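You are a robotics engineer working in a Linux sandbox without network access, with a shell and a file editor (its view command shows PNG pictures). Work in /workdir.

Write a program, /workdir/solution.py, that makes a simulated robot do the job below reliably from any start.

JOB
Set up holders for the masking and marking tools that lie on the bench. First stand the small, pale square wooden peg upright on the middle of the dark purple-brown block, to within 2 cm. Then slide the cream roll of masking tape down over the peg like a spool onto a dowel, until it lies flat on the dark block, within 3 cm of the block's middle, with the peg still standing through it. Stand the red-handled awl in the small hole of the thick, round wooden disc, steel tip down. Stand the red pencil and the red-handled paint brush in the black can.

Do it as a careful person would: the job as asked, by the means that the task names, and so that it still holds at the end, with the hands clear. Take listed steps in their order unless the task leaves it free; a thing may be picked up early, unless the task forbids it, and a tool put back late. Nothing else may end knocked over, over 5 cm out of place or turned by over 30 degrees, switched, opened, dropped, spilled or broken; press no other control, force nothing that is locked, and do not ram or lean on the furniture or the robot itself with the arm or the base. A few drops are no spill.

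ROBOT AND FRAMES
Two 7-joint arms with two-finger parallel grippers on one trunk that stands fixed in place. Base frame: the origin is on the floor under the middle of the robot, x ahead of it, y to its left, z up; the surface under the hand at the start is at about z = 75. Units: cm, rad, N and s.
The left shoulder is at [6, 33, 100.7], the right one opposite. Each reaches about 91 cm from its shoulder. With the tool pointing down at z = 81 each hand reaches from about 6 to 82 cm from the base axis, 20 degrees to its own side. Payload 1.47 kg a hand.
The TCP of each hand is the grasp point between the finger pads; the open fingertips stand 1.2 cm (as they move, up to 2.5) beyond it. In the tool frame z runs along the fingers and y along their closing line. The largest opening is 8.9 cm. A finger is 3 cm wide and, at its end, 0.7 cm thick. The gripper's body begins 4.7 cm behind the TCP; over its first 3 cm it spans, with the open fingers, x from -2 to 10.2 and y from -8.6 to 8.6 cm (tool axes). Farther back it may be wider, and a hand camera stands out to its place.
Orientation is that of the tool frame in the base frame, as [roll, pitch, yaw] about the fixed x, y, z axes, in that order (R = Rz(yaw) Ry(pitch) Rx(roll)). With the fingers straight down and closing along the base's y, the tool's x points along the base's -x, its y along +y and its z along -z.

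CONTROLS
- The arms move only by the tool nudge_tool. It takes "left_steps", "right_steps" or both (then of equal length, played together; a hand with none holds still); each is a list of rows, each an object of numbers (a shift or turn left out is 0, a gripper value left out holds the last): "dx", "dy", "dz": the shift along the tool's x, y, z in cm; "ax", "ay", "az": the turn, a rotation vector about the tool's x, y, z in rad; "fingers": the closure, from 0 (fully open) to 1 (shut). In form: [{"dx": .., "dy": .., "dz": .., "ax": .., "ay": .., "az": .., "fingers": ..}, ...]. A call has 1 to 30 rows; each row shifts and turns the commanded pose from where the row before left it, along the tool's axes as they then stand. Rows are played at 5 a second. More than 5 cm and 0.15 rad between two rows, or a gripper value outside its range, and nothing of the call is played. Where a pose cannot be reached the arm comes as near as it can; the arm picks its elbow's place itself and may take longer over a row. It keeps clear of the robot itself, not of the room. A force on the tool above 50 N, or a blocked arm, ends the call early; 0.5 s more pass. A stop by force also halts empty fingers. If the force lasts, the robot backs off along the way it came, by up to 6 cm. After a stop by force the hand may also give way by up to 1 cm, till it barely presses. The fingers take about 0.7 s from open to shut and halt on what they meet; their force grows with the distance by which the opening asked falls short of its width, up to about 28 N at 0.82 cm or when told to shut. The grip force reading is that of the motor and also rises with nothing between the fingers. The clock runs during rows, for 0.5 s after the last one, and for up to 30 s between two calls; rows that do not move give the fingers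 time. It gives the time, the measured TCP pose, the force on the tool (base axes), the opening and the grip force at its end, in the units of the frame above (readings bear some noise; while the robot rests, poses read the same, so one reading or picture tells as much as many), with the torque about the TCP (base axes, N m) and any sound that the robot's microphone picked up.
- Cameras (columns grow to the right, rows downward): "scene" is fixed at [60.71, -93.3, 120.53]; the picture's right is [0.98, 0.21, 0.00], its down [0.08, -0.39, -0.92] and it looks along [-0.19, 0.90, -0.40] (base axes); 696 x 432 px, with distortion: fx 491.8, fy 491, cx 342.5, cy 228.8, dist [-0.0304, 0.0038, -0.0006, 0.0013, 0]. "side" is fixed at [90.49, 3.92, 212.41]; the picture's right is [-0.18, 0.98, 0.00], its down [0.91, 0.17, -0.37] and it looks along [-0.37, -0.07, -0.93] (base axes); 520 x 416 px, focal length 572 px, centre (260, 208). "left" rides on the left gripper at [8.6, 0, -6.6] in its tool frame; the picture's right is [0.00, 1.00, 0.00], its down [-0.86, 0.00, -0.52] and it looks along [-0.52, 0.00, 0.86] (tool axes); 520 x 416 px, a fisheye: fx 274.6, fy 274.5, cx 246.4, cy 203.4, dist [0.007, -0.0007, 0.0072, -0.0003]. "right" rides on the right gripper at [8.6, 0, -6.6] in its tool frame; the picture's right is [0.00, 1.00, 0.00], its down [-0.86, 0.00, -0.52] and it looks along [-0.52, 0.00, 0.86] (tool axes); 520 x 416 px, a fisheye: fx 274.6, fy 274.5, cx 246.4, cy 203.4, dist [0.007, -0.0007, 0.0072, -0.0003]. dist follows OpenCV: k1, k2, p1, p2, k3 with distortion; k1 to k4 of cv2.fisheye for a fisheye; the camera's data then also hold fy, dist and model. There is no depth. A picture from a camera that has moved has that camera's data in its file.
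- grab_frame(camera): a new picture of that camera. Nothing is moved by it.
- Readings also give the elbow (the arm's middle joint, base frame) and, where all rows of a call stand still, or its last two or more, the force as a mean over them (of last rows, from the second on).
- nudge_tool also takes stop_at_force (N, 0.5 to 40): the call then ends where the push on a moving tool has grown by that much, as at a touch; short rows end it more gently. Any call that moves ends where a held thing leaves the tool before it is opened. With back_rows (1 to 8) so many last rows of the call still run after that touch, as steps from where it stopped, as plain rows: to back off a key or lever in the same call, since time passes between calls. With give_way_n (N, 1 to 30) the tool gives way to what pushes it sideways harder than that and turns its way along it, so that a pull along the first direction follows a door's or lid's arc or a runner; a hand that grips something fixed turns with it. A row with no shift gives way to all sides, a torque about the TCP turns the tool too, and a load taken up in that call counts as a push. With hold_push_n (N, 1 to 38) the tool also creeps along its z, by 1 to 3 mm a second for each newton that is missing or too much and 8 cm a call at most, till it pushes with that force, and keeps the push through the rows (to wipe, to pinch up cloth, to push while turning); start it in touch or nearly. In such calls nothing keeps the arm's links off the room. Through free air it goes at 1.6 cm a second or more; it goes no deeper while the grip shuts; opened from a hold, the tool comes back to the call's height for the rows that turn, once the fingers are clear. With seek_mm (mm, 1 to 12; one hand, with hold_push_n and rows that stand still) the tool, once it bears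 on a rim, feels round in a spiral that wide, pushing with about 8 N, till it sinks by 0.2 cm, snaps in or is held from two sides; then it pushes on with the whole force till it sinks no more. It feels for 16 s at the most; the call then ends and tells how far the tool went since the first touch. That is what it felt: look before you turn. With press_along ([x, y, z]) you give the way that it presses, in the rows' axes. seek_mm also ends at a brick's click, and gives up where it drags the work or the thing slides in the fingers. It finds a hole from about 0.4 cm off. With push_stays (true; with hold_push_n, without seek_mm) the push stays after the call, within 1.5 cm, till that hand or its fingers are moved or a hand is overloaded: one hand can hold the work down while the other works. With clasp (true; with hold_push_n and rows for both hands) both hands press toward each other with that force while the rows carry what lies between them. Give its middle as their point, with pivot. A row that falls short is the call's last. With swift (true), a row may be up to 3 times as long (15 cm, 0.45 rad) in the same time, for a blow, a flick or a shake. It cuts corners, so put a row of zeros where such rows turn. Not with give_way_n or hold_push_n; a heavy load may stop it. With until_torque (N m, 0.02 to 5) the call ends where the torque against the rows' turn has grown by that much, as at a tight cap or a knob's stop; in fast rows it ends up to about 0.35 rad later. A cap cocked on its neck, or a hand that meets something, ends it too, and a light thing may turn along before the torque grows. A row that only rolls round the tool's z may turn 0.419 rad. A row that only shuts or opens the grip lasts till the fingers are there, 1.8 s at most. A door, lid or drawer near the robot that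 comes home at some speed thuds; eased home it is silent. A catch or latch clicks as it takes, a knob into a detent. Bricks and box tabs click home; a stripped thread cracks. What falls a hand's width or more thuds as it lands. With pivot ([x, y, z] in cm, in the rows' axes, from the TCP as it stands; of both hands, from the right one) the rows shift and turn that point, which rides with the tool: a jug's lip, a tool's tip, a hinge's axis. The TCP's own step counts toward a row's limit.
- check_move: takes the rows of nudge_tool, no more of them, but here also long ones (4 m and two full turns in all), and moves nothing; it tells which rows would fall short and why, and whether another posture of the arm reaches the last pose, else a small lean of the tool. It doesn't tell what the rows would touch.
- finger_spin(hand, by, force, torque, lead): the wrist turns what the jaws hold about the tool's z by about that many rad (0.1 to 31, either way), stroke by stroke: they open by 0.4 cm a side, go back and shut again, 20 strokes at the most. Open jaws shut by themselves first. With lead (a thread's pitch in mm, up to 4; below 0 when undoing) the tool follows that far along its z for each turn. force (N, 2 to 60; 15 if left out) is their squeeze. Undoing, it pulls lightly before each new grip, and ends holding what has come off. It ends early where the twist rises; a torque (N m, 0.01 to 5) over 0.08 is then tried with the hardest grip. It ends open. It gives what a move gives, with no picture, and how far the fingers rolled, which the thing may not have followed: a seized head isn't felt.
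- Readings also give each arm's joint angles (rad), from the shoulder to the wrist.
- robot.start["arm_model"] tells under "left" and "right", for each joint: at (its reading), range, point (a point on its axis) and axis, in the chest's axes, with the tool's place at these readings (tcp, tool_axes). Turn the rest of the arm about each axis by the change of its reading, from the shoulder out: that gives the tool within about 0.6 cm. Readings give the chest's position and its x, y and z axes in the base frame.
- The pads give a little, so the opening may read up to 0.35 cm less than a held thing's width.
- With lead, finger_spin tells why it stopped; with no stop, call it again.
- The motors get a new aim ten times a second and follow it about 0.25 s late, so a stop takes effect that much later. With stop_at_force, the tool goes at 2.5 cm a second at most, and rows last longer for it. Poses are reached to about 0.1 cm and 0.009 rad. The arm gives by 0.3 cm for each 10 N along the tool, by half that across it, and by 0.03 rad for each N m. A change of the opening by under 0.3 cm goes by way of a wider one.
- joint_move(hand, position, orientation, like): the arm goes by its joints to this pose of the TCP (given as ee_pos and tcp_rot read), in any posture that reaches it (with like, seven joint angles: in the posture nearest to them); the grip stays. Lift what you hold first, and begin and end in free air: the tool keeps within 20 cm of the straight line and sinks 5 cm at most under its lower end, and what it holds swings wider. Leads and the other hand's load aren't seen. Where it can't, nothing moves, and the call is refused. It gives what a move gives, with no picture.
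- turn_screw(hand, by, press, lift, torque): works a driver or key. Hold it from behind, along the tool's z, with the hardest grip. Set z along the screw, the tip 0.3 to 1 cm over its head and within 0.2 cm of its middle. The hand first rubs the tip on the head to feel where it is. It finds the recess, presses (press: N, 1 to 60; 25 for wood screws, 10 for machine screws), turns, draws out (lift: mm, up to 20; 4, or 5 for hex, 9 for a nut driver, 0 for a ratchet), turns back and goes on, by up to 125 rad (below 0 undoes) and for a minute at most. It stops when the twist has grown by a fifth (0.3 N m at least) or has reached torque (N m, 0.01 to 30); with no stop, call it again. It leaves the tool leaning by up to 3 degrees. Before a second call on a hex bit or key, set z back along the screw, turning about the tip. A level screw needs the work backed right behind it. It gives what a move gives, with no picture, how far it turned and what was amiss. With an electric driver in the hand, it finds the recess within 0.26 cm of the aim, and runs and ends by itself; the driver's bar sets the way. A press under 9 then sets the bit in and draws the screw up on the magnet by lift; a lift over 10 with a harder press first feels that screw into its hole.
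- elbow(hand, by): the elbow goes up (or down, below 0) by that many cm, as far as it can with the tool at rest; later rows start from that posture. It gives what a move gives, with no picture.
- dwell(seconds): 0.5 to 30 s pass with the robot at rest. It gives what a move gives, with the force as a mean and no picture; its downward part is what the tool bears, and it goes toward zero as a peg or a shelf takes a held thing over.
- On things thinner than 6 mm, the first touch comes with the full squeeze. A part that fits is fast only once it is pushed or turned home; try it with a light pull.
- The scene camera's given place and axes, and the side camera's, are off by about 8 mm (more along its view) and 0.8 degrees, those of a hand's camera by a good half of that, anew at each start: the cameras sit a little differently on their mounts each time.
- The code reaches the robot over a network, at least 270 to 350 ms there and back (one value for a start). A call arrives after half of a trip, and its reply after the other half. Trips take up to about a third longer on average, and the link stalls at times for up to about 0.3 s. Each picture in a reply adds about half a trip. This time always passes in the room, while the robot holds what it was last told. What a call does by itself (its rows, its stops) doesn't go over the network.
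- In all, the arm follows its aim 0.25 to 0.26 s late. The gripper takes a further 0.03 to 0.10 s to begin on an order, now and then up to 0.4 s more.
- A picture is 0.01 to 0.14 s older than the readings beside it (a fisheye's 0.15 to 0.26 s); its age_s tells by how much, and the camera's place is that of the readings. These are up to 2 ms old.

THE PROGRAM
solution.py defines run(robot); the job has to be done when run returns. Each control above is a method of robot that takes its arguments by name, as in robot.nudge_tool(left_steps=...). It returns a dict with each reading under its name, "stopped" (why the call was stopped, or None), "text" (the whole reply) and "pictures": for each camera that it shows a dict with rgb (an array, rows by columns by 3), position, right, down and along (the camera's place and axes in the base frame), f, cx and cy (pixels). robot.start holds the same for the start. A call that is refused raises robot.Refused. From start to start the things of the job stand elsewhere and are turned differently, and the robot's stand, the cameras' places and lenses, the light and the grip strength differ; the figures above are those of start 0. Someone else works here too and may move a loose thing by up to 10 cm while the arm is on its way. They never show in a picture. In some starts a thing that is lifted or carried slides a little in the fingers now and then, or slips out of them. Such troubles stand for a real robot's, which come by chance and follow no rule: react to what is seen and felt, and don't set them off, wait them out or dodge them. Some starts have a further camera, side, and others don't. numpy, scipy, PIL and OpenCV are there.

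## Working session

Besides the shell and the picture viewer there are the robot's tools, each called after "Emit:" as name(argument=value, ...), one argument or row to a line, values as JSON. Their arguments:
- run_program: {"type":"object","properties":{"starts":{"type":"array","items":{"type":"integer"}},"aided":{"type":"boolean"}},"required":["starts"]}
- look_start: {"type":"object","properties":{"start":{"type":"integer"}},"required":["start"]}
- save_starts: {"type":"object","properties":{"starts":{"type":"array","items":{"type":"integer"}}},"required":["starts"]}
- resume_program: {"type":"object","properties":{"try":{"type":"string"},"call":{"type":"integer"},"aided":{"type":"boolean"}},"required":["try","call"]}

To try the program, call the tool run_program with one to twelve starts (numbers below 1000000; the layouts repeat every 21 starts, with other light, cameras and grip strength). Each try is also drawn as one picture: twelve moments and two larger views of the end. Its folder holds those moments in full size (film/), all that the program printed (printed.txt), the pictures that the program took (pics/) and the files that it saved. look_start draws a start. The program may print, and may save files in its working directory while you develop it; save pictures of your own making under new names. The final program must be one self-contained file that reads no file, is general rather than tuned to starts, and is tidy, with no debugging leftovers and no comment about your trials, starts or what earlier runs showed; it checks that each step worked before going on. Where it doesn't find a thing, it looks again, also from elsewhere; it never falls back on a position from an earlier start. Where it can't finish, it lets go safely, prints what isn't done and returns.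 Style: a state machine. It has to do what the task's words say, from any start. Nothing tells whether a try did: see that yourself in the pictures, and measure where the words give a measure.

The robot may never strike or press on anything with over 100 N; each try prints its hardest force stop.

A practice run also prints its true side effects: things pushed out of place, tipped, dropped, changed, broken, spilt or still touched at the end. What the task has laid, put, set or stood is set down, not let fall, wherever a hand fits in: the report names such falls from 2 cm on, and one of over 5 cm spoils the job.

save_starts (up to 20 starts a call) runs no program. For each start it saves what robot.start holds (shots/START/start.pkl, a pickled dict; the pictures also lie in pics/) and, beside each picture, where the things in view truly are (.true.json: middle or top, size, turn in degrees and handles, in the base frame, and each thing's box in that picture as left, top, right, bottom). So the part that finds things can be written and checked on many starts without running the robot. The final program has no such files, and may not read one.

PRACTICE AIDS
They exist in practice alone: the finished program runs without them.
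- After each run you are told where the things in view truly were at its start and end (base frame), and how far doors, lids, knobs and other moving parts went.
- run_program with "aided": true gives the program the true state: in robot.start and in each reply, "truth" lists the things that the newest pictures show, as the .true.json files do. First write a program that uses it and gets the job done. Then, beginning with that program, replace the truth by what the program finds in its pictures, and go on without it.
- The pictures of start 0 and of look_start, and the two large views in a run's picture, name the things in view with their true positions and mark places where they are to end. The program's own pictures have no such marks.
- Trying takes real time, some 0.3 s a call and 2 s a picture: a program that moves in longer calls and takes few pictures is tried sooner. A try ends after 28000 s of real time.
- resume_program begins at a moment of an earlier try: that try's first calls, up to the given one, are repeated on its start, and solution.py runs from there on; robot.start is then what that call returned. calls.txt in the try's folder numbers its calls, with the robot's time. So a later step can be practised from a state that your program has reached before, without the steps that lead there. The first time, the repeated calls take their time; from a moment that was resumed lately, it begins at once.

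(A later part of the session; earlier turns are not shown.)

Emit:
run_program(
  starts=[0,2,4,5,8,10,13,14,15,16,18,20],
  aided=true,
)

```text
start 0: the program ran to its end; ended at 28 s after 20 calls; force stops 0; side effects: none; picture: runs/006_start0/film.png
truly, at the start (base frame, cm): upright wood block middle [59.3, 13.4, 78.9], turned -116.0 degrees; dark wood block middle [47.6, 1.3, 77.2], turned 97.0 degrees; masking tape middle [40.6, 25.9, 76.2], turned 87.0 degrees; red-handled awl middle [52.5, -7.0, 75.4], turned -90.0 degrees; bored round plinth middle [36.3, -20.7, 77.3], turned 36.0 degrees; pencil middle [64.9, -34.9, 75.4], turned 87.0 degrees; black can middle [59.0, -16.3, 81.0], turned 25.0 degrees; paint brush middle [52.9, -37.1, 75.7], turned -139.0 degrees
truly, at the end (base frame, cm): upright wood block middle [59.3, 13.4, 78.9], turned -116.0 degrees; dark wood block middle [47.6, 1.3, 77.2], turned 97.0 degrees; masking tape middle [40.6, 25.9, 76.2], turned 87.0 degrees; red-handled awl middle [52.5, -7.0, 75.4], turned -90.0 degrees; bored round plinth middle [36.3, -20.7, 77.3], turned 36.0 degrees; pencil middle [64.9, -34.9, 75.4], turned 87.0 degrees; black can middle [59.0, -16.3, 81.0], turned 25.0 degrees; paint brush middle [52.9, -37.1, 75.7], turned -139.0 degrees; wax tin lid middle [65.0, 33.0, 78.8], turned -90.0 degrees; wax cake middle [64.0, 46.0, 75.9], turned -90.0 degrees; wax tin middle [65.0, 33.0, 77.0], turned -90.0 degrees; kitchen scale tare button middle [67.4, -71.5, 76.9], slid to -0.0 (shut 0.0, open 0.2); steel parts dish middle [79.0, -43.0, 77.1], turned -90.0 degrees; kitchen scale middle [76.0, -66.0, 75.9], turned -90.0 degrees
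truly, parts that move: kitchen scale tare button slides from 0 (shut) to 2 (open) mm: -0 at the start, -0 to -0 on the way, -0 at the end
left [ 41.8  12.  106.9] dq 0.33 t 1.4 qerr [ 0.08 -0.   -0.08  0.    0.   -0.   -0.  ] None
left [ 57.6  13.5 106.9] dq 0.83 t 2.6 qerr [ 0.01  0.   -0.02 -0.01  0.01  0.   -0.  ] None
left [ 60.5  31.7 106.9] dq 0.36 t 2.0 qerr [ 0.02  0.   -0.03 -0.01  0.02  0.   -0.01] None
left [ 42.5  33.3 106.9] dq 1.03 t 2.7 qerr [ 0.03 -0.   -0.03 -0.   -0.01  0.    0.  ] None
left [ 43.   44.9 106.9] dq 2.44 t 3.9 qerr [-0.51  0.37 -0.57  0.1   0.3  -0.52 -0.4 ] None
right [ 41.8 -18.  106.9] dq 0.86 t 2.5 qerr [ 0.07  0.   -0.07 -0.01  0.    0.   -0.  ] None
right [ 57.6 -13.5 106.9] dq 0.91 t 2.7 qerr [ 0.02  0.01 -0.04 -0.01  0.02  0.01 -0.01] None
right [ 60.5 -31.7 106.9] dq 0.37 t 2.0 qerr [-0.01  0.    0.01 -0.   -0.01  0.    0.  ] None
right [ 42.5 -37.3 106.9] dq 0.99 t 2.7 qerr [-0.01 -0.    0.01  0.    0.   -0.   -0.  ] None
right [ 49.  -48.9 106.9] dq 2.52 t 4.6 qerr [-0.06  0.03 -0.08  0.01  0.08 -0.06 -0.  ] None

start 2: the program ran to its end; ended at 29 s after 20 calls; force stops 0; side effects: none; picture: runs/006_start2/film.png
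truly, at the start (base frame, cm): upright wood block middle [56.6, 34.6, 78.9], turned 118.0 degrees; dark wood block middle [38.5, 7.0, 77.2], turned -160.0 degrees; masking tape middle [63.0, 15.0, 76.2], turned -132.0 degrees; red-handled awl middle [52.5, -2.0, 75.4], turned -90.0 degrees; bored round plinth middle [44.4, -19.0, 77.3], turned -58.0 degrees; pencil middle [61.1, -34.5, 75.4], turned 153.0 degrees; black can middle [59.6, -10.9, 81.0], turned -10.0 degrees; paint brush middle [37.7, -46.3, 75.7], turned 35.0 degrees
truly, at the end (base frame, cm): upright wood block middle [56.6, 34.6, 78.9], turned 118.0 degrees; dark wood block middle [38.5, 7.0, 77.2], turned -160.0 degrees; masking tape middle [63.0, 15.0, 76.2], turned -132.0 degrees; red-handled awl middle [52.5, -2.0, 75.4], turned -90.0 degrees; bored round plinth middle [44.4, -19.0, 77.3], turned -58.0 degrees; pencil middle [61.1, -34.5, 75.4], turned 153.0 degrees; black can middle [59.6, -10.9, 81.0], turned -10.0 degrees; paint brush middle [37.7, -46.3, 75.7], turned 35.0 degrees; wax tin lid middle [65.0, 38.0, 78.8], turned -90.0 degrees; wax cake middle [64.0, 51.0, 75.9], turned -90.0 degrees; wax tin middle [65.0, 38.0, 77.0], turned -90.0 degrees; kitchen scale tare button middle [67.4, -66.5, 76.9], slid to -0.0 (shut 0.0, open 0.2); kitchen scale middle [76.0, -61.0, 75.9], turned -90.0 degrees; steel parts dish middle [79.0, -38.0, 77.1], turned -90.0 degrees
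truly, parts that move: kitchen scale tare button slides from 0 (shut) to 2 (open) mm: -0 at the start, -0 to -0 on the way, -0 at the end
left [ 41.8  12.  106.9] dq 0.28 t 1.4 qerr [ 0.18  0.   -0.19 -0.    0.01  0.   -0.01] None
left [ 57.6  13.5 106.9] dq 0.83 t 2.5 qerr [-0.01  0.    0.03 -0.   -0.01 -0.    0.01] None
left [ 60.5  31.7 106.9] dq 0.34 t 2.8 qerr [ 0.  0.  0. -0. -0.  0.  0.] None
left [ 42.5  33.3 106.9] dq 1.03 t 3.5 qerr [-0.04  0.    0.03 -0.    0.01  0.   -0.01] None
left [ 43.   44.9 106.9] dq 2.44 t 3.7 qerr [-0.48  0.38 -0.55  0.1   0.3  -0.5  -0.39] None
right [ 41.8 -18.  106.9] dq 0.84 t 2.6 qerr [ 0.04  0.   -0.04 -0.    0.    0.   -0.  ] None
right [ 57.6 -13.5 106.9] dq 0.91 t 2.6 qerr [ 0.01  0.   -0.03 -0.    0.02  0.   -0.01] None
right [ 60.5 -31.7 106.9] dq 0.36 t 2.1 qerr [-0.    0.    0.01 -0.   -0.    0.    0.  ] None
right [ 42.5 -37.3 106.9] dq 0.99 t 2.8 qerr [-0.06  0.    0.05 -0.    0.01  0.01 -0.01] None
right [ 49.  -48.9 106.9] dq 2.51 t 4.5 qerr [-0.06  0.03 -0.08  0.01  0.08 -0.06 -0.  ] None

start 4: the program ran to its end; ended at 25 s after 19 calls; force stops 0; side effects: none; picture: runs/006_start4/film.png
truly, at the start (base frame, cm): upright wood block middle [45.1, -6.5, 78.9], turned -66.0 degrees; dark wood block middle [26.5, 5.8, 77.2], turned 150.0 degrees; masking tape middle [29.1, 22.3, 76.2], turned -158.0 degrees; red-handled awl middle [42.5, -2.0, 75.4], turned -90.0 degrees; bored round plinth middle [32.0, -10.9, 77.3], turned -77.0 degrees; pencil middle [61.9, -14.1, 75.4], turned 87.0 degrees; black can middle [46.4, -18.8, 81.0], turned -127.0 degrees; paint brush middle [43.6, -39.8, 75.7], turned 146.0 degrees; pale torso blank middle [71.4, 5.9, 78.2], turned 96.0 degrees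; small torso blank middle [76.1, 21.1, 77.8], turned 74.0 degrees
truly, at the end (base frame, cm): upright wood block middle [45.1, -6.5, 78.9], turned -66.0 degrees; dark wood block middle [26.5, 5.8, 77.2], turned 150.0 degrees; masking tape middle [29.1, 22.3, 76.2], turned -158.0 degrees; red-handled awl middle [42.5, -2.0, 75.4], turned -90.0 degrees; bored round plinth middle [32.0, -10.9, 77.3], turned -77.0 degrees; pencil middle [61.9, -14.1, 75.4], turned 87.0 degrees; black can middle [46.4, -18.8, 81.0], turned -127.0 degrees; paint brush middle [43.6, -39.8, 75.7], turned 146.0 degrees; wax tin lid middle [55.0, 38.0, 78.8], turned -90.0 degrees; wax tin middle [55.0, 38.0, 77.0], turned -90.0 degrees; kitchen scale tare button middle [57.4, -66.5, 76.9], slid to -0.0 (shut 0.0, open 0.2); kitchen scale middle [66.0, -61.0, 75.9], turned -90.0 degrees; wax cake middle [54.0, 51.0, 75.9], turned -90.0 degrees; steel parts dish middle [69.0, -38.0, 77.1], turned -90.0 degrees; oil dish middle [69.0, 42.0, 77.1], turned -90.0 degrees; curled puppet head middle [83.1, -35.0, 84.6], turned 10.0 degrees
truly, parts that move: kitchen scale tare button slides from 0 (shut) to 2 (open) mm: -0 at the start, -0 to -0 on the way, -0 at the end
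left [ 41.8  12.  106.9] dq 0.39 t 1.5 qerr [-0.03 -0.    0.03  0.   -0.   -0.    0.  ] None
left [ 57.6  13.5 106.9] dq 0.83 t 2.5 qerr [ 0.02  0.01 -0.03 -0.01  0.02  0.01 -0.01] None
left [ 60.5  31.7 106.9] dq 0.37 t 2.0 qerr [-0.01  0.    0.01 -0.01 -0.    0.01  0.  ] None
left [ 42.5  33.3 106.9] dq 1.03 t 2.8 qerr [-0.02  0.    0.01 -0.    0.    0.   -0.01] None
no ik left [ 43.04375238  44.9120118  106.85665547]
right [ 41.8 -18.  106.9] dq 0.99 t 3.4 qerr [ 0.04  0.   -0.04  0.   -0.   -0.   -0.  ] None
right [ 57.6 -13.5 106.9] dq 0.92 t 2.7 qerr [ 0. -0. -0. -0. -0.  0.  0.] None
right [ 60.5 -31.7 106.9] dq 0.36 t 2.0 qerr [-0.01 -0.    0.    0.    0.    0.   -0.  ] None
right [ 42.5 -37.3 106.9] dq 0.98 t 2.8 qerr [-0.01 -0.    0.01  0.01  0.   -0.   -0.01] None
right [ 49.  -48.9 106.9] dq 2.52 t 4.5 qerr [-0.06  0.03 -0.09  0.01  0.09 -0.06 -0.  ] None

start 5: the program ran to its end; ended at 28 s after 20 calls; force stops 0; side effects: none; picture: runs/006_start5/film.png
truly, at the start (base frame, cm): upright wood block middle [57.2, 29.8, 78.9], turned -133.0 degrees; dark wood block middle [38.0, -14.5, 77.2], turned -91.0 degrees; masking tape middle [40.5, 21.1, 76.2], turned 171.0 degrees; red-handled awl middle [52.5, -2.0, 75.4], turned -90.0 degrees; bored round plinth middle [53.5, -16.8, 77.3], turned 50.0 degrees; pencil middle [58.8, -40.0, 75.4], turned -84.0 degrees; black can middle [57.9, 6.7, 81.0], turned 22.0 degrees; paint brush middle [44.5, -45.6, 75.7], turned -145.0 degrees
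truly, at the end (base frame, cm): upright wood block middle [57.2, 29.8, 78.9], turned -133.0 degrees; dark wood block middle [38.0, -14.5, 77.2], turned -91.0 degrees; masking tape middle [40.5, 21.1, 76.2], turned 171.0 degrees; red-handled awl middle [52.5, -2.0, 75.4], turned -90.0 degrees; bored round plinth middle [53.5, -16.8, 77.3], turned 50.0 degrees; pencil middle [58.8, -40.0, 75.4], turned -84.0 degrees; black can middle [57.9, 6.7, 81.0], turned 22.0 degrees; paint brush middle [44.5, -45.6, 75.7], turned -145.0 degrees; wax tin lid middle [65.0, 38.0, 78.8], turned -90.0 degrees; wax cake middle [64.0, 51.0, 75.9], turned -90.0 degrees; wax tin middle [65.0, 38.0, 77.0], turned -90.0 degrees; kitchen scale tare button middle [67.4, -66.5, 76.9], slid to -0.0 (shut 0.0, open 0.2); kitchen scale middle [76.0, -61.0, 75.9], turned -90.0 degrees; steel parts dish middle [79.0, -38.0, 77.1], turned -90.0 degrees
truly, parts that move: kitchen scale tare button slides from 0 (shut) to 2 (open) mm: -0 at the start, -0 to -0 on the way, -0 at the end
left [ 41.8  12.  106.9] dq 0.41 t 1.6 qerr [ 0.09 -0.   -0.09  0.    0.   -0.   -0.  ] None
left [ 57.6  13.5 106.9] dq 0.83 t 2.5 qerr [ 0.01  0.   -0.02 -0.01  0.01  0.    0.  ] None
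left [ 60.5  31.7 106.9] dq 0.36 t 2.2 qerr [-0.  0. -0. -0.  0.  0. -0.] None
left [ 42.5  33.3 106.9] dq 1.02 t 2.8 qerr [-0.01 -0.    0.    0.    0.   -0.   -0.  ] None
left [ 43.   44.9 106.9] dq 2.14 t 4.0 qerr [-0.17  0.18 -0.19  0.04  0.13 -0.2  -0.16] None
right [ 41.8 -18.  106.9] dq 0.92 t 2.6 qerr [ 0.02  0.   -0.02 -0.    0.    0.   -0.  ] None
right [ 57.6 -13.5 106.9] dq 0.91 t 2.7 qerr [ 0.03  0.   -0.06 -0.    0.03  0.   -0.01] None
right [ 60.5 -31.7 106.9] dq 0.38 t 2.2 qerr [-0.   -0.    0.01  0.01 -0.01 -0.    0.  ] None
right [ 42.5 -37.3 106.9] dq 0.98 t 2.9 qerr [-0.   -0.01  0.    0.01  0.   -0.01  0.  ] None
right [ 49.  -48.9 106.9] dq 2.41 t 4.3 qerr [-0.06  0.03 -0.09  0.01  0.09 -0.06 -0.  ] None

start 8: the program ran to its end; ended at 30 s after 20 calls; force stops 0; side effects: none; picture: runs/006_start8/film.png
truly, at the start (base frame, cm): upright wood block middle [49.3, -1.1, 78.9], turned -148.0 degrees; dark wood block middle [50.9, 10.5, 77.2], turned -39.0 degrees; masking tape middle [42.4, 26.6, 76.2], turned 57.0 degrees; red-handled awl middle [52.5, -7.0, 75.4], turned -90.0 degrees; bored round plinth middle [47.6, -32.9, 77.3], turned -22.0 degrees; pencil middle [58.7, -32.1, 75.4], turned 77.0 degrees; black can middle [63.8, -16.5, 81.0], turned -10.0 degrees; paint brush middle [51.3, -45.5, 75.7], turned -6.0 degrees
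truly, at the end (base frame, cm): upright wood block middle [49.3, -1.1, 78.9], turned -148.0 degrees; dark wood block middle [50.9, 10.5, 77.2], turned -39.0 degrees; masking tape middle [42.4, 26.6, 76.2], turned 57.0 degrees; red-handled awl middle [52.5, -7.0, 75.4], turned -90.0 degrees; bored round plinth middle [47.6, -32.9, 77.3], turned -22.0 degrees; pencil middle [58.7, -32.1, 75.4], turned 77.0 degrees; black can middle [63.8, -16.5, 81.0], turned -10.0 degrees; paint brush middle [51.3, -45.5, 75.7], turned -6.0 degrees; wax tin lid middle [65.0, 33.0, 78.8], turned -90.0 degrees; wax cake middle [64.0, 46.0, 75.9], turned -90.0 degrees; wax tin middle [65.0, 33.0, 77.0], turned -90.0 degrees; kitchen scale tare button middle [67.4, -71.5, 76.9], slid to -0.0 (shut 0.0, open 0.2); steel parts dish middle [79.0, -43.0, 77.1], turned -90.0 degrees; kitchen scale middle [76.0, -66.0, 75.9], turned -90.0 degrees
truly, parts that move: kitchen scale tare button slides from 0 (shut) to 2 (open) mm: -0 at the start, -0 to -0 on the way, -0 at the end
left [ 41.8  12.  106.9] dq 0.44 t 1.6 qerr [ 0.09  0.   -0.09 -0.    0.    0.   -0.  ] None
left [ 57.6  13.5 106.9] dq 0.83 t 2.6 qerr [ 0.02  0.01 -0.03 -0.02  0.02  0.01 -0.01] None
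left [ 60.5  31.7 106.9] dq 0.37 t 2.4 qerr [ 0. -0. -0.  0.  0.  0.  0.] None
left [ 42.5  33.3 106.9] dq 1.02 t 2.8 qerr [-0.02 -0.    0.01  0.    0.   -0.   -0.  ] None
left [ 43.   44.9 106.9] dq 2.19 t 4.2 qerr [-0.22  0.22 -0.25  0.05  0.16 -0.25 -0.2 ] None
right [ 41.8 -18.  106.9] dq 0.77 t 2.8 qerr [ 0.06  0.   -0.06 -0.    0.    0.   -0.  ] None
right [ 57.6 -13.5 106.9] dq 0.91 t 2.9 qerr [ 0.01 -0.   -0.02  0.    0.02 -0.   -0.01] None
right [ 60.5 -31.7 106.9] dq 0.36 t 2.2 qerr [-0.01  0.    0.02 -0.   -0.01  0.    0.01] None
right [ 42.5 -37.3 106.9] dq 0.99 t 3.0 qerr [-0. -0.  0.  0.  0. -0.  0.] None
right [ 49.  -48.9 106.9] dq 2.44 t 4.6 qerr [-0.06  0.03 -0.08  0.01  0.08 -0.06 -0.  ] None

start 10: the program ran to its end; ended at 32 s after 20 calls; force stops 0; side effects: none; picture: runs/006_start10/film.png
truly, at the start (base frame, cm): upright wood block middle [59.1, -2.5, 78.9], turned 102.0 degrees; dark wood block middle [38.4, 20.2, 77.2], turned -156.0 degrees; masking tape middle [43.3, 44.4, 76.2], turned 104.0 degrees; red-handled awl middle [47.5, -2.0, 75.4], turned -90.0 degrees; bored round plinth middle [30.1, -30.5, 77.3], turned 3.0 degrees; pencil middle [58.8, -30.3, 75.4], turned 12.0 degrees; black can middle [52.9, -14.8, 81.0], turned 111.0 degrees; paint brush middle [44.5, -49.5, 75.7], turned -30.0 degrees
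truly, at the end (base frame, cm): upright wood block middle [59.1, -2.5, 78.9], turned 102.0 degrees; dark wood block middle [38.4, 20.2, 77.2], turned -156.0 degrees; masking tape middle [43.3, 44.4, 76.2], turned 104.0 degrees; red-handled awl middle [47.5, -2.0, 75.4], turned -90.0 degrees; bored round plinth middle [30.1, -30.5, 77.3], turned 3.0 degrees; pencil middle [58.8, -30.3, 75.4], turned 12.0 degrees; black can middle [52.9, -14.8, 81.0], turned 111.0 degrees; paint brush middle [44.5, -49.5, 75.7], turned -30.0 degrees; wax tin lid middle [60.0, 38.0, 78.8], turned -90.0 degrees; wax cake middle [59.0, 51.0, 75.9], turned -90.0 degrees; wax tin middle [60.0, 38.0, 77.0], turned -90.0 degrees; kitchen scale tare button middle [62.4, -66.5, 76.9], slid to -0.0 (shut 0.0, open 0.2); kitchen scale middle [71.0, -61.0, 75.9], turned -90.0 degrees; steel parts dish middle [74.0, -38.0, 77.1], turned -90.0 degrees; oil dish middle [74.0, 42.0, 77.1], turned -90.0 degrees
truly, parts that move: kitchen scale tare button slides from 0 (shut) to 2 (open) mm: -0 at the start, -0 to -0 on the way, -0 at the end
left [ 41.8  12.  106.9] dq 0.33 t 1.5 qerr [ 0.23  0.   -0.24 -0.    0.01  0.01 -0.01] None
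left [ 57.6  13.5 106.9] dq 0.83 t 2.7 qerr [-0.01 -0.    0.03  0.01 -0.02 -0.01  0.01] None
left [ 60.5  31.7 106.9] dq 0.34 t 3.0 qerr [-0.01 -0.    0.02  0.01 -0.01 -0.01  0.  ] None
left [ 42.5  33.3 106.9] dq 1.02 t 3.6 qerr [-0.02 -0.    0.02  0.    0.   -0.   -0.01] None
left [ 43.   44.9 106.9] dq 2.49 t 4.8 qerr [-0.52  0.39 -0.58  0.1   0.31 -0.53 -0.41] None
right [ 41.8 -18.  106.9] dq 0.98 t 2.8 qerr [ 0.04  0.   -0.03 -0.   -0.    0.    0.  ] None
right [ 57.6 -13.5 106.9] dq 0.91 t 2.7 qerr [ 0.04 -0.01 -0.08  0.01  0.04 -0.   -0.02] None
right [ 60.5 -31.7 106.9] dq 0.39 t 2.1 qerr [-0.01  0.    0.01  0.   -0.01  0.    0.  ] None
right [ 42.5 -37.3 106.9] dq 0.98 t 2.9 qerr [ 0.01 -0.   -0.01  0.01 -0.   -0.    0.  ] None
right [ 49.  -48.9 106.9] dq 2.53 t 5.0 qerr [-0.06  0.03 -0.09 -0.    0.08 -0.06 -0.01] None

start 13: the program ran to its end; ended at 28 s after 20 calls; force stops 0; side effects: none; picture: runs/006_start13/film.png
truly, at the start (base frame, cm): upright wood block middle [38.4, 10.6, 78.9], turned 111.0 degrees; dark wood block middle [25.9, 5.9, 77.2], turned 20.0 degrees; masking tape middle [38.2, 31.7, 76.2], turned -54.0 degrees; red-handled awl middle [42.5, -2.0, 75.4], turned -90.0 degrees; bored round plinth middle [27.2, -20.6, 77.3], turned -167.0 degrees; pencil middle [71.4, -7.8, 75.4], turned 179.0 degrees; black can middle [46.1, -15.3, 81.0], turned -78.0 degrees; paint brush middle [46.1, -39.0, 75.7], turned 6.0 degrees
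truly, at the end (base frame, cm): upright wood block middle [38.4, 10.6, 78.9], turned 111.0 degrees; dark wood block middle [25.9, 5.9, 77.2], turned 20.0 degrees; masking tape middle [38.2, 31.7, 76.2], turned -54.0 degrees; red-handled awl middle [42.5, -2.0, 75.4], turned -90.0 degrees; bored round plinth middle [27.2, -20.6, 77.3], turned -167.0 degrees; pencil middle [71.4, -7.8, 75.4], turned 179.0 degrees; black can middle [46.1, -15.3, 81.0], turned -78.0 degrees; paint brush middle [46.1, -39.0, 75.7], turned 6.0 degrees; wax tin lid middle [55.0, 38.0, 78.8], turned -90.0 degrees; wax cake middle [54.0, 51.0, 75.9], turned -90.0 degrees; wax tin middle [55.0, 38.0, 77.0], turned -90.0 degrees; kitchen scale tare button middle [57.4, -66.5, 76.9], slid to -0.0 (shut 0.0, open 0.2); kitchen scale middle [66.0, -61.0, 75.9], turned -90.0 degrees; steel parts dish middle [69.0, -38.0, 77.1], turned -90.0 degrees; oil dish middle [69.0, 42.0, 77.1], turned -90.0 degrees; curled puppet head middle [83.1, -35.0, 84.6], turned 10.0 degrees
truly, parts that move: kitchen scale tare button slides from 0 (shut) to 2 (open) mm: -0 at the start, -0 to -0 on the way, -0 at the end
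left [ 41.8  12.  106.9] dq 0.28 t 1.4 qerr [ 0.18  0.   -0.19 -0.    0.01  0.   -0.01] None
left [ 57.6  13.5 106.9] dq 0.83 t 2.5 qerr [-0.02  0.01  0.03 -0.01 -0.01  0.01  0.01] None
left [ 60.5  31.7 106.9] dq 0.34 t 2.1 qerr [-0. -0.  0.  0.  0. -0.  0.] None
left [ 42.5  33.3 106.9] dq 1.02 t 2.7 qerr [-0.01 -0.    0.01  0.    0.   -0.   -0.  ] None
left [ 43.   44.9 106.9] dq 2.49 t 3.9 qerr [-0.52  0.38 -0.59  0.11  0.31 -0.54 -0.41] None
right [ 41.8 -18.  106.9] dq 0.83 t 2.5 qerr [ 0.03  0.   -0.03 -0.   -0.    0.    0.  ] None
right [ 57.6 -13.5 106.9] dq 0.91 t 2.7 qerr [ 0.04 -0.   -0.08  0.01  0.04  0.   -0.02] None
right [ 60.5 -31.7 106.9] dq 0.39 t 2.0 qerr [-0.   -0.01  0.    0.01 -0.   -0.   -0.  ] None
right [ 42.5 -37.3 106.9] dq 0.98 t 2.9 qerr [ 0. -0. -0.  0.  0. -0. -0.] None
right [ 49.  -48.9 106.9] dq 2.51 t 4.5 qerr [-0.06  0.03 -0.09  0.    0.08 -0.06 -0.  ] None

start 14: the program ran to its end; ended at 30 s after 19 calls; force stops 0; side effects: none; picture: runs/006_start14/film.png
truly, at the start (base frame, cm): upright wood block middle [71.5, 30.3, 78.9], turned -89.0 degrees; dark wood block middle [36.4, 5.3, 77.2], turned 40.0 degrees; masking tape middle [60.7, 13.6, 76.2], turned 69.0 degrees; red-handled awl middle [52.5, -2.0, 75.4], turned -90.0 degrees; bored round plinth middle [38.0, -19.9, 77.3], turned 4.0 degrees; pencil middle [63.5, -34.6, 75.4], turned 36.0 degrees; black can middle [60.9, -10.7, 81.0], turned 3.0 degrees; paint brush middle [53.1, -50.9, 75.7], turned 14.0 degrees; wax cake middle [64.0, 51.0, 75.9], turned -90.0 degrees; wax tin lid middle [65.0, 38.0, 78.8], turned -90.0 degrees
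truly, at the end (base frame, cm): upright wood block middle [71.5, 30.3, 78.9], turned -89.0 degrees; dark wood block middle [36.4, 5.3, 77.2], turned 40.0 degrees; masking tape middle [60.7, 13.6, 76.2], turned 69.0 degrees; red-handled awl middle [52.5, -2.0, 75.4], turned -90.0 degrees; bored round plinth middle [38.0, -19.9, 77.3], turned 4.0 degrees; pencil middle [63.5, -34.6, 75.4], turned 36.0 degrees; black can middle [60.9, -10.7, 81.0], turned 3.0 degrees; paint brush middle [53.1, -50.9, 75.7], turned 14.0 degrees; wax tin lid middle [65.0, 38.0, 78.8], turned -90.0 degrees; wax tin middle [65.0, 38.0, 77.0], turned -90.0 degrees; kitchen scale tare button middle [67.4, -66.5, 76.9], slid to -0.0 (shut 0.0, open 0.2); wax cake middle [64.0, 51.0, 75.9], turned -90.0 degrees; kitchen scale middle [76.0, -61.0, 75.9], turned -90.0 degrees; steel parts dish middle [79.0, -38.0, 77.1], turned -90.0 degrees
truly, parts that move: kitchen scale tare button slides from 0 (shut) to 2 (open) mm: -0 at the start, -0 to -0 on the way, -0 at the end
left [ 41.8  12.  106.9] dq 5.2 t 6.8 qerr [-0.03 -0.    0.03  0.    0.    0.   -0.  ] None
left [ 57.6  13.5 106.9] dq 0.83 t 2.7 qerr [-0.01 -0.    0.03  0.   -0.02 -0.    0.01] None
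left [ 60.5  31.7 106.9] dq 0.34 t 2.0 qerr [-0.01  0.    0.01 -0.   -0.    0.    0.01] None
left [ 42.5  33.3 106.9] dq 1.03 t 2.8 qerr [ 0.01 -0.   -0.01 -0.   -0.    0.    0.  ] None
no ik left [ 43.04375238  44.9120118  106.85665547]
right [ 41.8 -18.  106.9] dq 0.99 t 3.3 qerr [ 0.04  0.   -0.04 -0.   -0.    0.   -0.  ] None
right [ 57.6 -13.5 106.9] dq 0.91 t 2.7 qerr [ 0.01  0.01 -0.02 -0.01  0.01  0.01 -0.01] None
right [ 60.5 -31.7 106.9] dq 0.36 t 2.0 qerr [-0.01  0.01  0.01 -0.01 -0.    0.01  0.  ] None
right [ 42.5 -37.3 106.9] dq 1.0 t 2.8 qerr [-0.06 -0.    0.05  0.    0.01  0.   -0.01] None
right [ 49.  -48.9 106.9] dq 2.52 t 4.3 qerr [-0.06  0.03 -0.09  0.    0.08 -0.06 -0.01] None

start 15: the program ran to its end; ended at 30 s after 20 calls; force stops 0; side effects: none; picture: runs/006_start15/film.png
truly, at the start (base frame, cm): upright wood block middle [51.9, 32.8, 78.9], turned -171.0 degrees; dark wood block middle [31.9, 7.6, 77.2], turned 28.0 degrees; masking tape middle [35.9, 30.8, 76.2], turned 112.0 degrees; red-handled awl middle [47.5, 3.0, 75.4], turned -90.0 degrees; bored round plinth middle [32.1, -10.3, 77.3], turned -86.0 degrees; pencil middle [73.0, -20.1, 75.4], turned -23.0 degrees; black can middle [51.4, -5.5, 81.0], turned 102.0 degrees; paint brush middle [46.9, -24.3, 75.7], turned -36.0 degrees
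truly, at the end (base frame, cm): upright wood block middle [51.9, 32.8, 78.9], turned -171.0 degrees; dark wood block middle [31.9, 7.6, 77.2], turned 28.0 degrees; masking tape middle [35.9, 30.8, 76.2], turned 112.0 degrees; red-handled awl middle [47.5, 3.0, 75.4], turned -90.0 degrees; bored round plinth middle [32.1, -10.3, 77.3], turned -86.0 degrees; pencil middle [73.0, -20.1, 75.4], turned -23.0 degrees; black can middle [51.4, -5.5, 81.0], turned 102.0 degrees; paint brush middle [46.9, -24.3, 75.7], turned -36.0 degrees; wax tin lid middle [60.0, 43.0, 78.8], turned -90.0 degrees; wax tin middle [60.0, 43.0, 77.0], turned -90.0 degrees; kitchen scale tare button middle [62.4, -61.5, 76.9], slid to -0.0 (shut 0.0, open 0.2); wax cake middle [59.0, 56.0, 75.9], turned -90.0 degrees; kitchen scale middle [71.0, -56.0, 75.9], turned -90.0 degrees; steel parts dish middle [74.0, -33.0, 77.1], turned -90.0 degrees; oil dish middle [74.0, 47.0, 77.1], turned -90.0 degrees
truly, parts that move: kitchen scale tare button slides from 0 (shut) to 2 (open) mm: -0 at the start, -0 to -0 on the way, -0 at the end
left [ 41.8  12.  106.9] dq 0.59 t 1.9 qerr [ 0.11  0.   -0.11 -0.    0.    0.   -0.  ] None
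left [ 57.6  13.5 106.9] dq 0.82 t 2.6 qerr [-0.02  0.    0.04 -0.   -0.02  0.    0.01] None
left [ 60.5  31.7 106.9] dq 0.33 t 2.1 qerr [-0.01 -0.    0.02  0.01 -0.01 -0.01  0.  ] None
left [ 42.5  33.3 106.9] dq 1.01 t 2.9 qerr [-0.02  0.    0.02 -0.    0.    0.   -0.01] None
left [ 43.   44.9 106.9] dq 2.35 t 4.0 qerr [-0.36  0.32 -0.41  0.07  0.23 -0.38 -0.3 ] None
right [ 41.8 -18.  106.9] dq 0.71 t 2.4 qerr [ 0.01  0.   -0.01 -0.   -0.    0.   -0.  ] None
right [ 57.6 -13.5 106.9] dq 0.91 t 2.8 qerr [ 0.03 -0.   -0.05  0.    0.03  0.   -0.01] None
right [ 60.5 -31.7 106.9] dq 0.38 t 2.2 qerr [-0.   -0.   -0.    0.    0.   -0.   -0.01] None
right [ 42.5 -37.3 106.9] dq 0.98 t 2.7 qerr [-0.01 -0.    0.    0.    0.   -0.   -0.  ] None
right [ 49.  -48.9 106.9] dq 2.5 t 5.2 qerr [-0.06  0.03 -0.09 -0.    0.08 -0.06 -0.01] None

start 16: the program ran to its end; ended at 29 s after 20 calls; force stops 0; side effects: none; picture: runs/006_start16/film.png
truly, at the start (base frame, cm): upright wood block middle [60.5, 29.6, 78.9], turned -14.0 degrees; dark wood block middle [36.7, 7.7, 77.2], turned -119.0 degrees; masking tape middle [46.0, 26.1, 76.2], turned -164.0 degrees; red-handled awl middle [52.5, -2.0, 75.4], turned -90.0 degrees; bored round plinth middle [41.1, -31.3, 77.3], turned -29.0 degrees; pencil middle [69.1, -26.0, 75.4], turned 94.0 degrees; black can middle [58.3, -18.4, 81.0], turned 2.0 degrees; paint brush middle [56.9, -35.3, 75.7], turned 46.0 degrees
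truly, at the end (base frame, cm): upright wood block middle [60.5, 29.6, 78.9], turned -14.0 degrees; dark wood block middle [36.7, 7.7, 77.2], turned -119.0 degrees; masking tape middle [46.0, 26.1, 76.2], turned -164.0 degrees; red-handled awl middle [52.5, -2.0, 75.4], turned -90.0 degrees; bored round plinth middle [41.1, -31.3, 77.3], turned -29.0 degrees; pencil middle [69.1, -26.0, 75.4], turned 94.0 degrees; black can middle [58.3, -18.4, 81.0], turned 2.0 degrees; paint brush middle [56.9, -35.3, 75.7], turned 46.0 degrees; wax tin lid middle [65.0, 38.0, 78.8], turned -90.0 degrees; wax cake middle [64.0, 51.0, 75.9], turned -90.0 degrees; wax tin middle [65.0, 38.0, 77.0], turned -90.0 degrees; kitchen scale tare button middle [67.4, -66.5, 76.9], slid to -0.0 (shut 0.0, open 0.2); kitchen scale middle [76.0, -61.0, 75.9], turned -90.0 degrees; steel parts dish middle [79.0, -38.0, 77.1], turned -90.0 degrees
truly, parts that move: kitchen scale tare button slides from 0 (shut) to 2 (open) mm: -0 at the start, -0 to -0 on the way, -0 at the end
left [ 41.8  12.  106.9] dq 0.6 t 1.8 qerr [ 0.1  0.  -0.1  0.   0.   0.  -0. ] None
left [ 57.6  13.5 106.9] dq 0.83 t 2.5 qerr [-0.02 -0.    0.03  0.   -0.02 -0.    0.01] None
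left [ 60.5  31.7 106.9] dq 0.34 t 2.2 qerr [-0.01 -0.01  0.01  0.01 -0.01 -0.01  0.  ] None
left [ 42.5  33.3 106.9] dq 1.02 t 2.9 qerr [-0.05 -0.    0.04  0.    0.01 -0.   -0.01] None
left [ 43.   44.9 106.9] dq 2.11 t 4.0 qerr [-0.13  0.14 -0.14  0.03  0.1  -0.15 -0.12] None
right [ 41.8 -18.  106.9] dq 0.74 t 2.5 qerr [ 0.07  0.   -0.07  0.   -0.   -0.    0.  ] None
right [ 57.6 -13.5 106.9] dq 0.92 t 2.6 qerr [ 0.02  0.   -0.04 -0.01  0.01  0.   -0.01] None
right [ 60.5 -31.7 106.9] dq 0.37 t 2.2 qerr [-0.01 -0.    0.01  0.   -0.   -0.    0.  ] None
right [ 42.5 -37.3 106.9] dq 0.98 t 2.9 qerr [ 0.01 -0.   -0.01  0.   -0.   -0.    0.  ] None
right [ 49.  -48.9 106.9] dq 2.52 t 4.9 qerr [-0.06  0.03 -0.08  0.    0.08 -0.06 -0.01] None

start 18: the program ran to its end; ended at 25 s after 19 calls; force stops 0; side effects: none; picture: runs/006_start18/film.png
truly, at the start (base frame, cm): upright wood block middle [49.8, 4.3, 78.9], turned 120.0 degrees; dark wood block middle [26.7, 0.0, 77.2], turned -86.0 degrees; masking tape middle [51.7, 20.6, 76.2], turned -88.0 degrees; red-handled awl middle [42.5, -2.0, 75.4], turned -90.0 degrees; bored round plinth middle [30.8, -14.6, 77.3], turned 103.0 degrees; pencil middle [47.8, -45.4, 75.4], turned -78.0 degrees; black can middle [43.1, -27.8, 81.0], turned -10.0 degrees; paint brush middle [25.7, -37.5, 75.7], turned -86.0 degrees; pale torso blank middle [71.4, 5.9, 78.2], turned 96.0 degrees
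truly, at the end (base frame, cm): upright wood block middle [49.8, 4.3, 78.9], turned 120.0 degrees; dark wood block middle [26.7, 0.0, 77.2], turned -86.0 degrees; masking tape middle [51.7, 20.6, 76.2], turned -88.0 degrees; red-handled awl middle [42.5, -2.0, 75.4], turned -90.0 degrees; bored round plinth middle [30.8, -14.6, 77.3], turned 103.0 degrees; pencil middle [47.8, -45.4, 75.4], turned -78.0 degrees; black can middle [43.1, -27.8, 81.0], turned -10.0 degrees; paint brush middle [25.7, -37.5, 75.7], turned -86.0 degrees; wax tin lid middle [55.0, 38.0, 78.8], turned -90.0 degrees; wax tin middle [55.0, 38.0, 77.0], turned -90.0 degrees; kitchen scale tare button middle [57.4, -66.5, 76.9], slid to -0.0 (shut 0.0, open 0.2); kitchen scale middle [66.0, -61.0, 75.9], turned -90.0 degrees; wax cake middle [54.0, 51.0, 75.9], turned -90.0 degrees; steel parts dish middle [69.0, -38.0, 77.1], turned -90.0 degrees; oil dish middle [69.0, 42.0, 77.1], turned -90.0 degrees; curled puppet head middle [83.1, -35.0, 84.6], turned 10.0 degrees
truly, parts that move: kitchen scale tare button slides from 0 (shut) to 2 (open) mm: -0 at the start, -0 to -0 on the way, -0 at the end
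left [ 41.8  12.  106.9] dq 0.42 t 1.5 qerr [-0.05 -0.    0.05  0.   -0.   -0.    0.01] None
left [ 57.6  13.5 106.9] dq 0.84 t 2.5 qerr [ 0.01 -0.   -0.02  0.01  0.01 -0.   -0.  ] None
left [ 60.5  31.7 106.9] dq 0.36 t 2.2 qerr [-0.   -0.   -0.01  0.    0.01  0.   -0.  ] None
left [ 42.5  33.3 106.9] dq 1.02 t 2.9 qerr [-0.02  0.    0.01 -0.    0.    0.   -0.  ] None
no ik left [ 43.04375238  44.9120118  106.85665547]
right [ 41.8 -18.  106.9] dq 0.95 t 3.3 qerr [ 0.04 -0.   -0.04  0.   -0.    0.   -0.  ] None
right [ 57.6 -13.5 106.9] dq 0.92 t 2.7 qerr [ 0.01 -0.   -0.02 -0.    0.01  0.   -0.  ] None
right [ 60.5 -31.7 106.9] dq 0.36 t 2.1 qerr [-0.  0.  0. -0.  0.  0.  0.] None
right [ 42.5 -37.3 106.9] dq 0.99 t 2.7 qerr [-0.04  0.    0.04  0.    0.01  0.   -0.01] None
right [ 49.  -48.9 106.9] dq 2.51 t 4.4 qerr [-0.06  0.03 -0.09  0.    0.08 -0.06 -0.01] None

start 20: the program ran to its end; ended at 31 s after 20 calls; force stops 0; side effects: none; picture: runs/006_start20/film.png
truly, at the start (base frame, cm): upright wood block middle [44.9, 23.6, 78.9], turned -121.0 degrees; dark wood block middle [25.3, 18.1, 77.2], turned -70.0 degrees; masking tape middle [27.8, 49.2, 76.2], turned -141.0 degrees; red-handled awl middle [42.5, 3.0, 75.4], turned -90.0 degrees; bored round plinth middle [25.8, -9.5, 77.3], turned 101.0 degrees; pencil middle [59.5, -30.2, 75.4], turned -89.0 degrees; black can middle [51.9, -5.8, 81.0], turned -111.0 degrees; paint brush middle [44.9, -44.1, 75.7], turned 90.0 degrees
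truly, at the end (base frame, cm): upright wood block middle [44.9, 23.6, 78.9], turned -121.0 degrees; dark wood block middle [25.3, 18.1, 77.2], turned -70.0 degrees; masking tape middle [27.8, 49.2, 76.2], turned -141.0 degrees; red-handled awl middle [42.5, 3.0, 75.4], turned -90.0 degrees; bored round plinth middle [25.8, -9.5, 77.3], turned 101.0 degrees; pencil middle [59.5, -30.2, 75.4], turned -89.0 degrees; black can middle [51.9, -5.8, 81.0], turned -111.0 degrees; paint brush middle [44.9, -44.1, 75.7], turned 90.0 degrees; wax tin lid middle [55.0, 43.0, 78.8], turned -90.0 degrees; wax tin middle [55.0, 43.0, 77.0], turned -90.0 degrees; kitchen scale tare button middle [57.4, -61.5, 76.9], slid to -0.0 (shut 0.0, open 0.2); wax cake middle [54.0, 56.0, 75.9], turned -90.0 degrees; kitchen scale middle [66.0, -56.0, 75.9], turned -90.0 degrees; steel parts dish middle [69.0, -33.0, 77.1], turned -90.0 degrees; oil dish middle [69.0, 47.0, 77.1], turned -90.0 degrees; curled puppet head middle [83.1, -29.9, 84.6], turned 10.0 degrees
truly, parts that move: kitchen scale tare button slides from 0 (shut) to 2 (open) mm: -0 at the start, -0 to -0 on the way, -0 at the end
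left [ 41.8  12.  106.9] dq 0.77 t 2.1 qerr [ 0.1  0.  -0.1 -0.   0.   0.  -0. ] None
left [ 57.6  13.5 106.9] dq 0.83 t 2.8 qerr [ 0.01  0.01 -0.02 -0.01  0.01  0.   -0.01] None
left [ 60.5  31.7 106.9] dq 0.36 t 2.2 qerr [ 0.01 -0.   -0.02  0.    0.01  0.   -0.  ] None
left [ 42.5  33.3 106.9] dq 1.02 t 3.0 qerr [-0.02 -0.    0.02  0.    0.   -0.   -0.01] None
left [ 43.   44.9 106.9] dq 2.22 t 4.1 qerr [-0.27  0.26 -0.31  0.06  0.19 -0.3  -0.23] None
right [ 41.8 -18.  106.9] dq 0.5 t 2.5 qerr [ 0.07  0.   -0.08  0.   -0.    0.   -0.  ] None
right [ 57.6 -13.5 106.9] dq 0.91 t 2.9 qerr [ 0.01  0.   -0.02 -0.    0.01  0.   -0.01] None
right [ 60.5 -31.7 106.9] dq 0.36 t 2.3 qerr [-0.    0.01  0.01 -0.   -0.    0.01  0.  ] None
right [ 42.5 -37.3 106.9] dq 0.99 t 3.3 qerr [ 0.02 -0.   -0.02  0.   -0.   -0.    0.  ] None
right [ 49.  -48.9 106.9] dq 2.51 t 5.1 qerr [-0.05  0.03 -0.08 -0.    0.08 -0.06 -0.01] None
```

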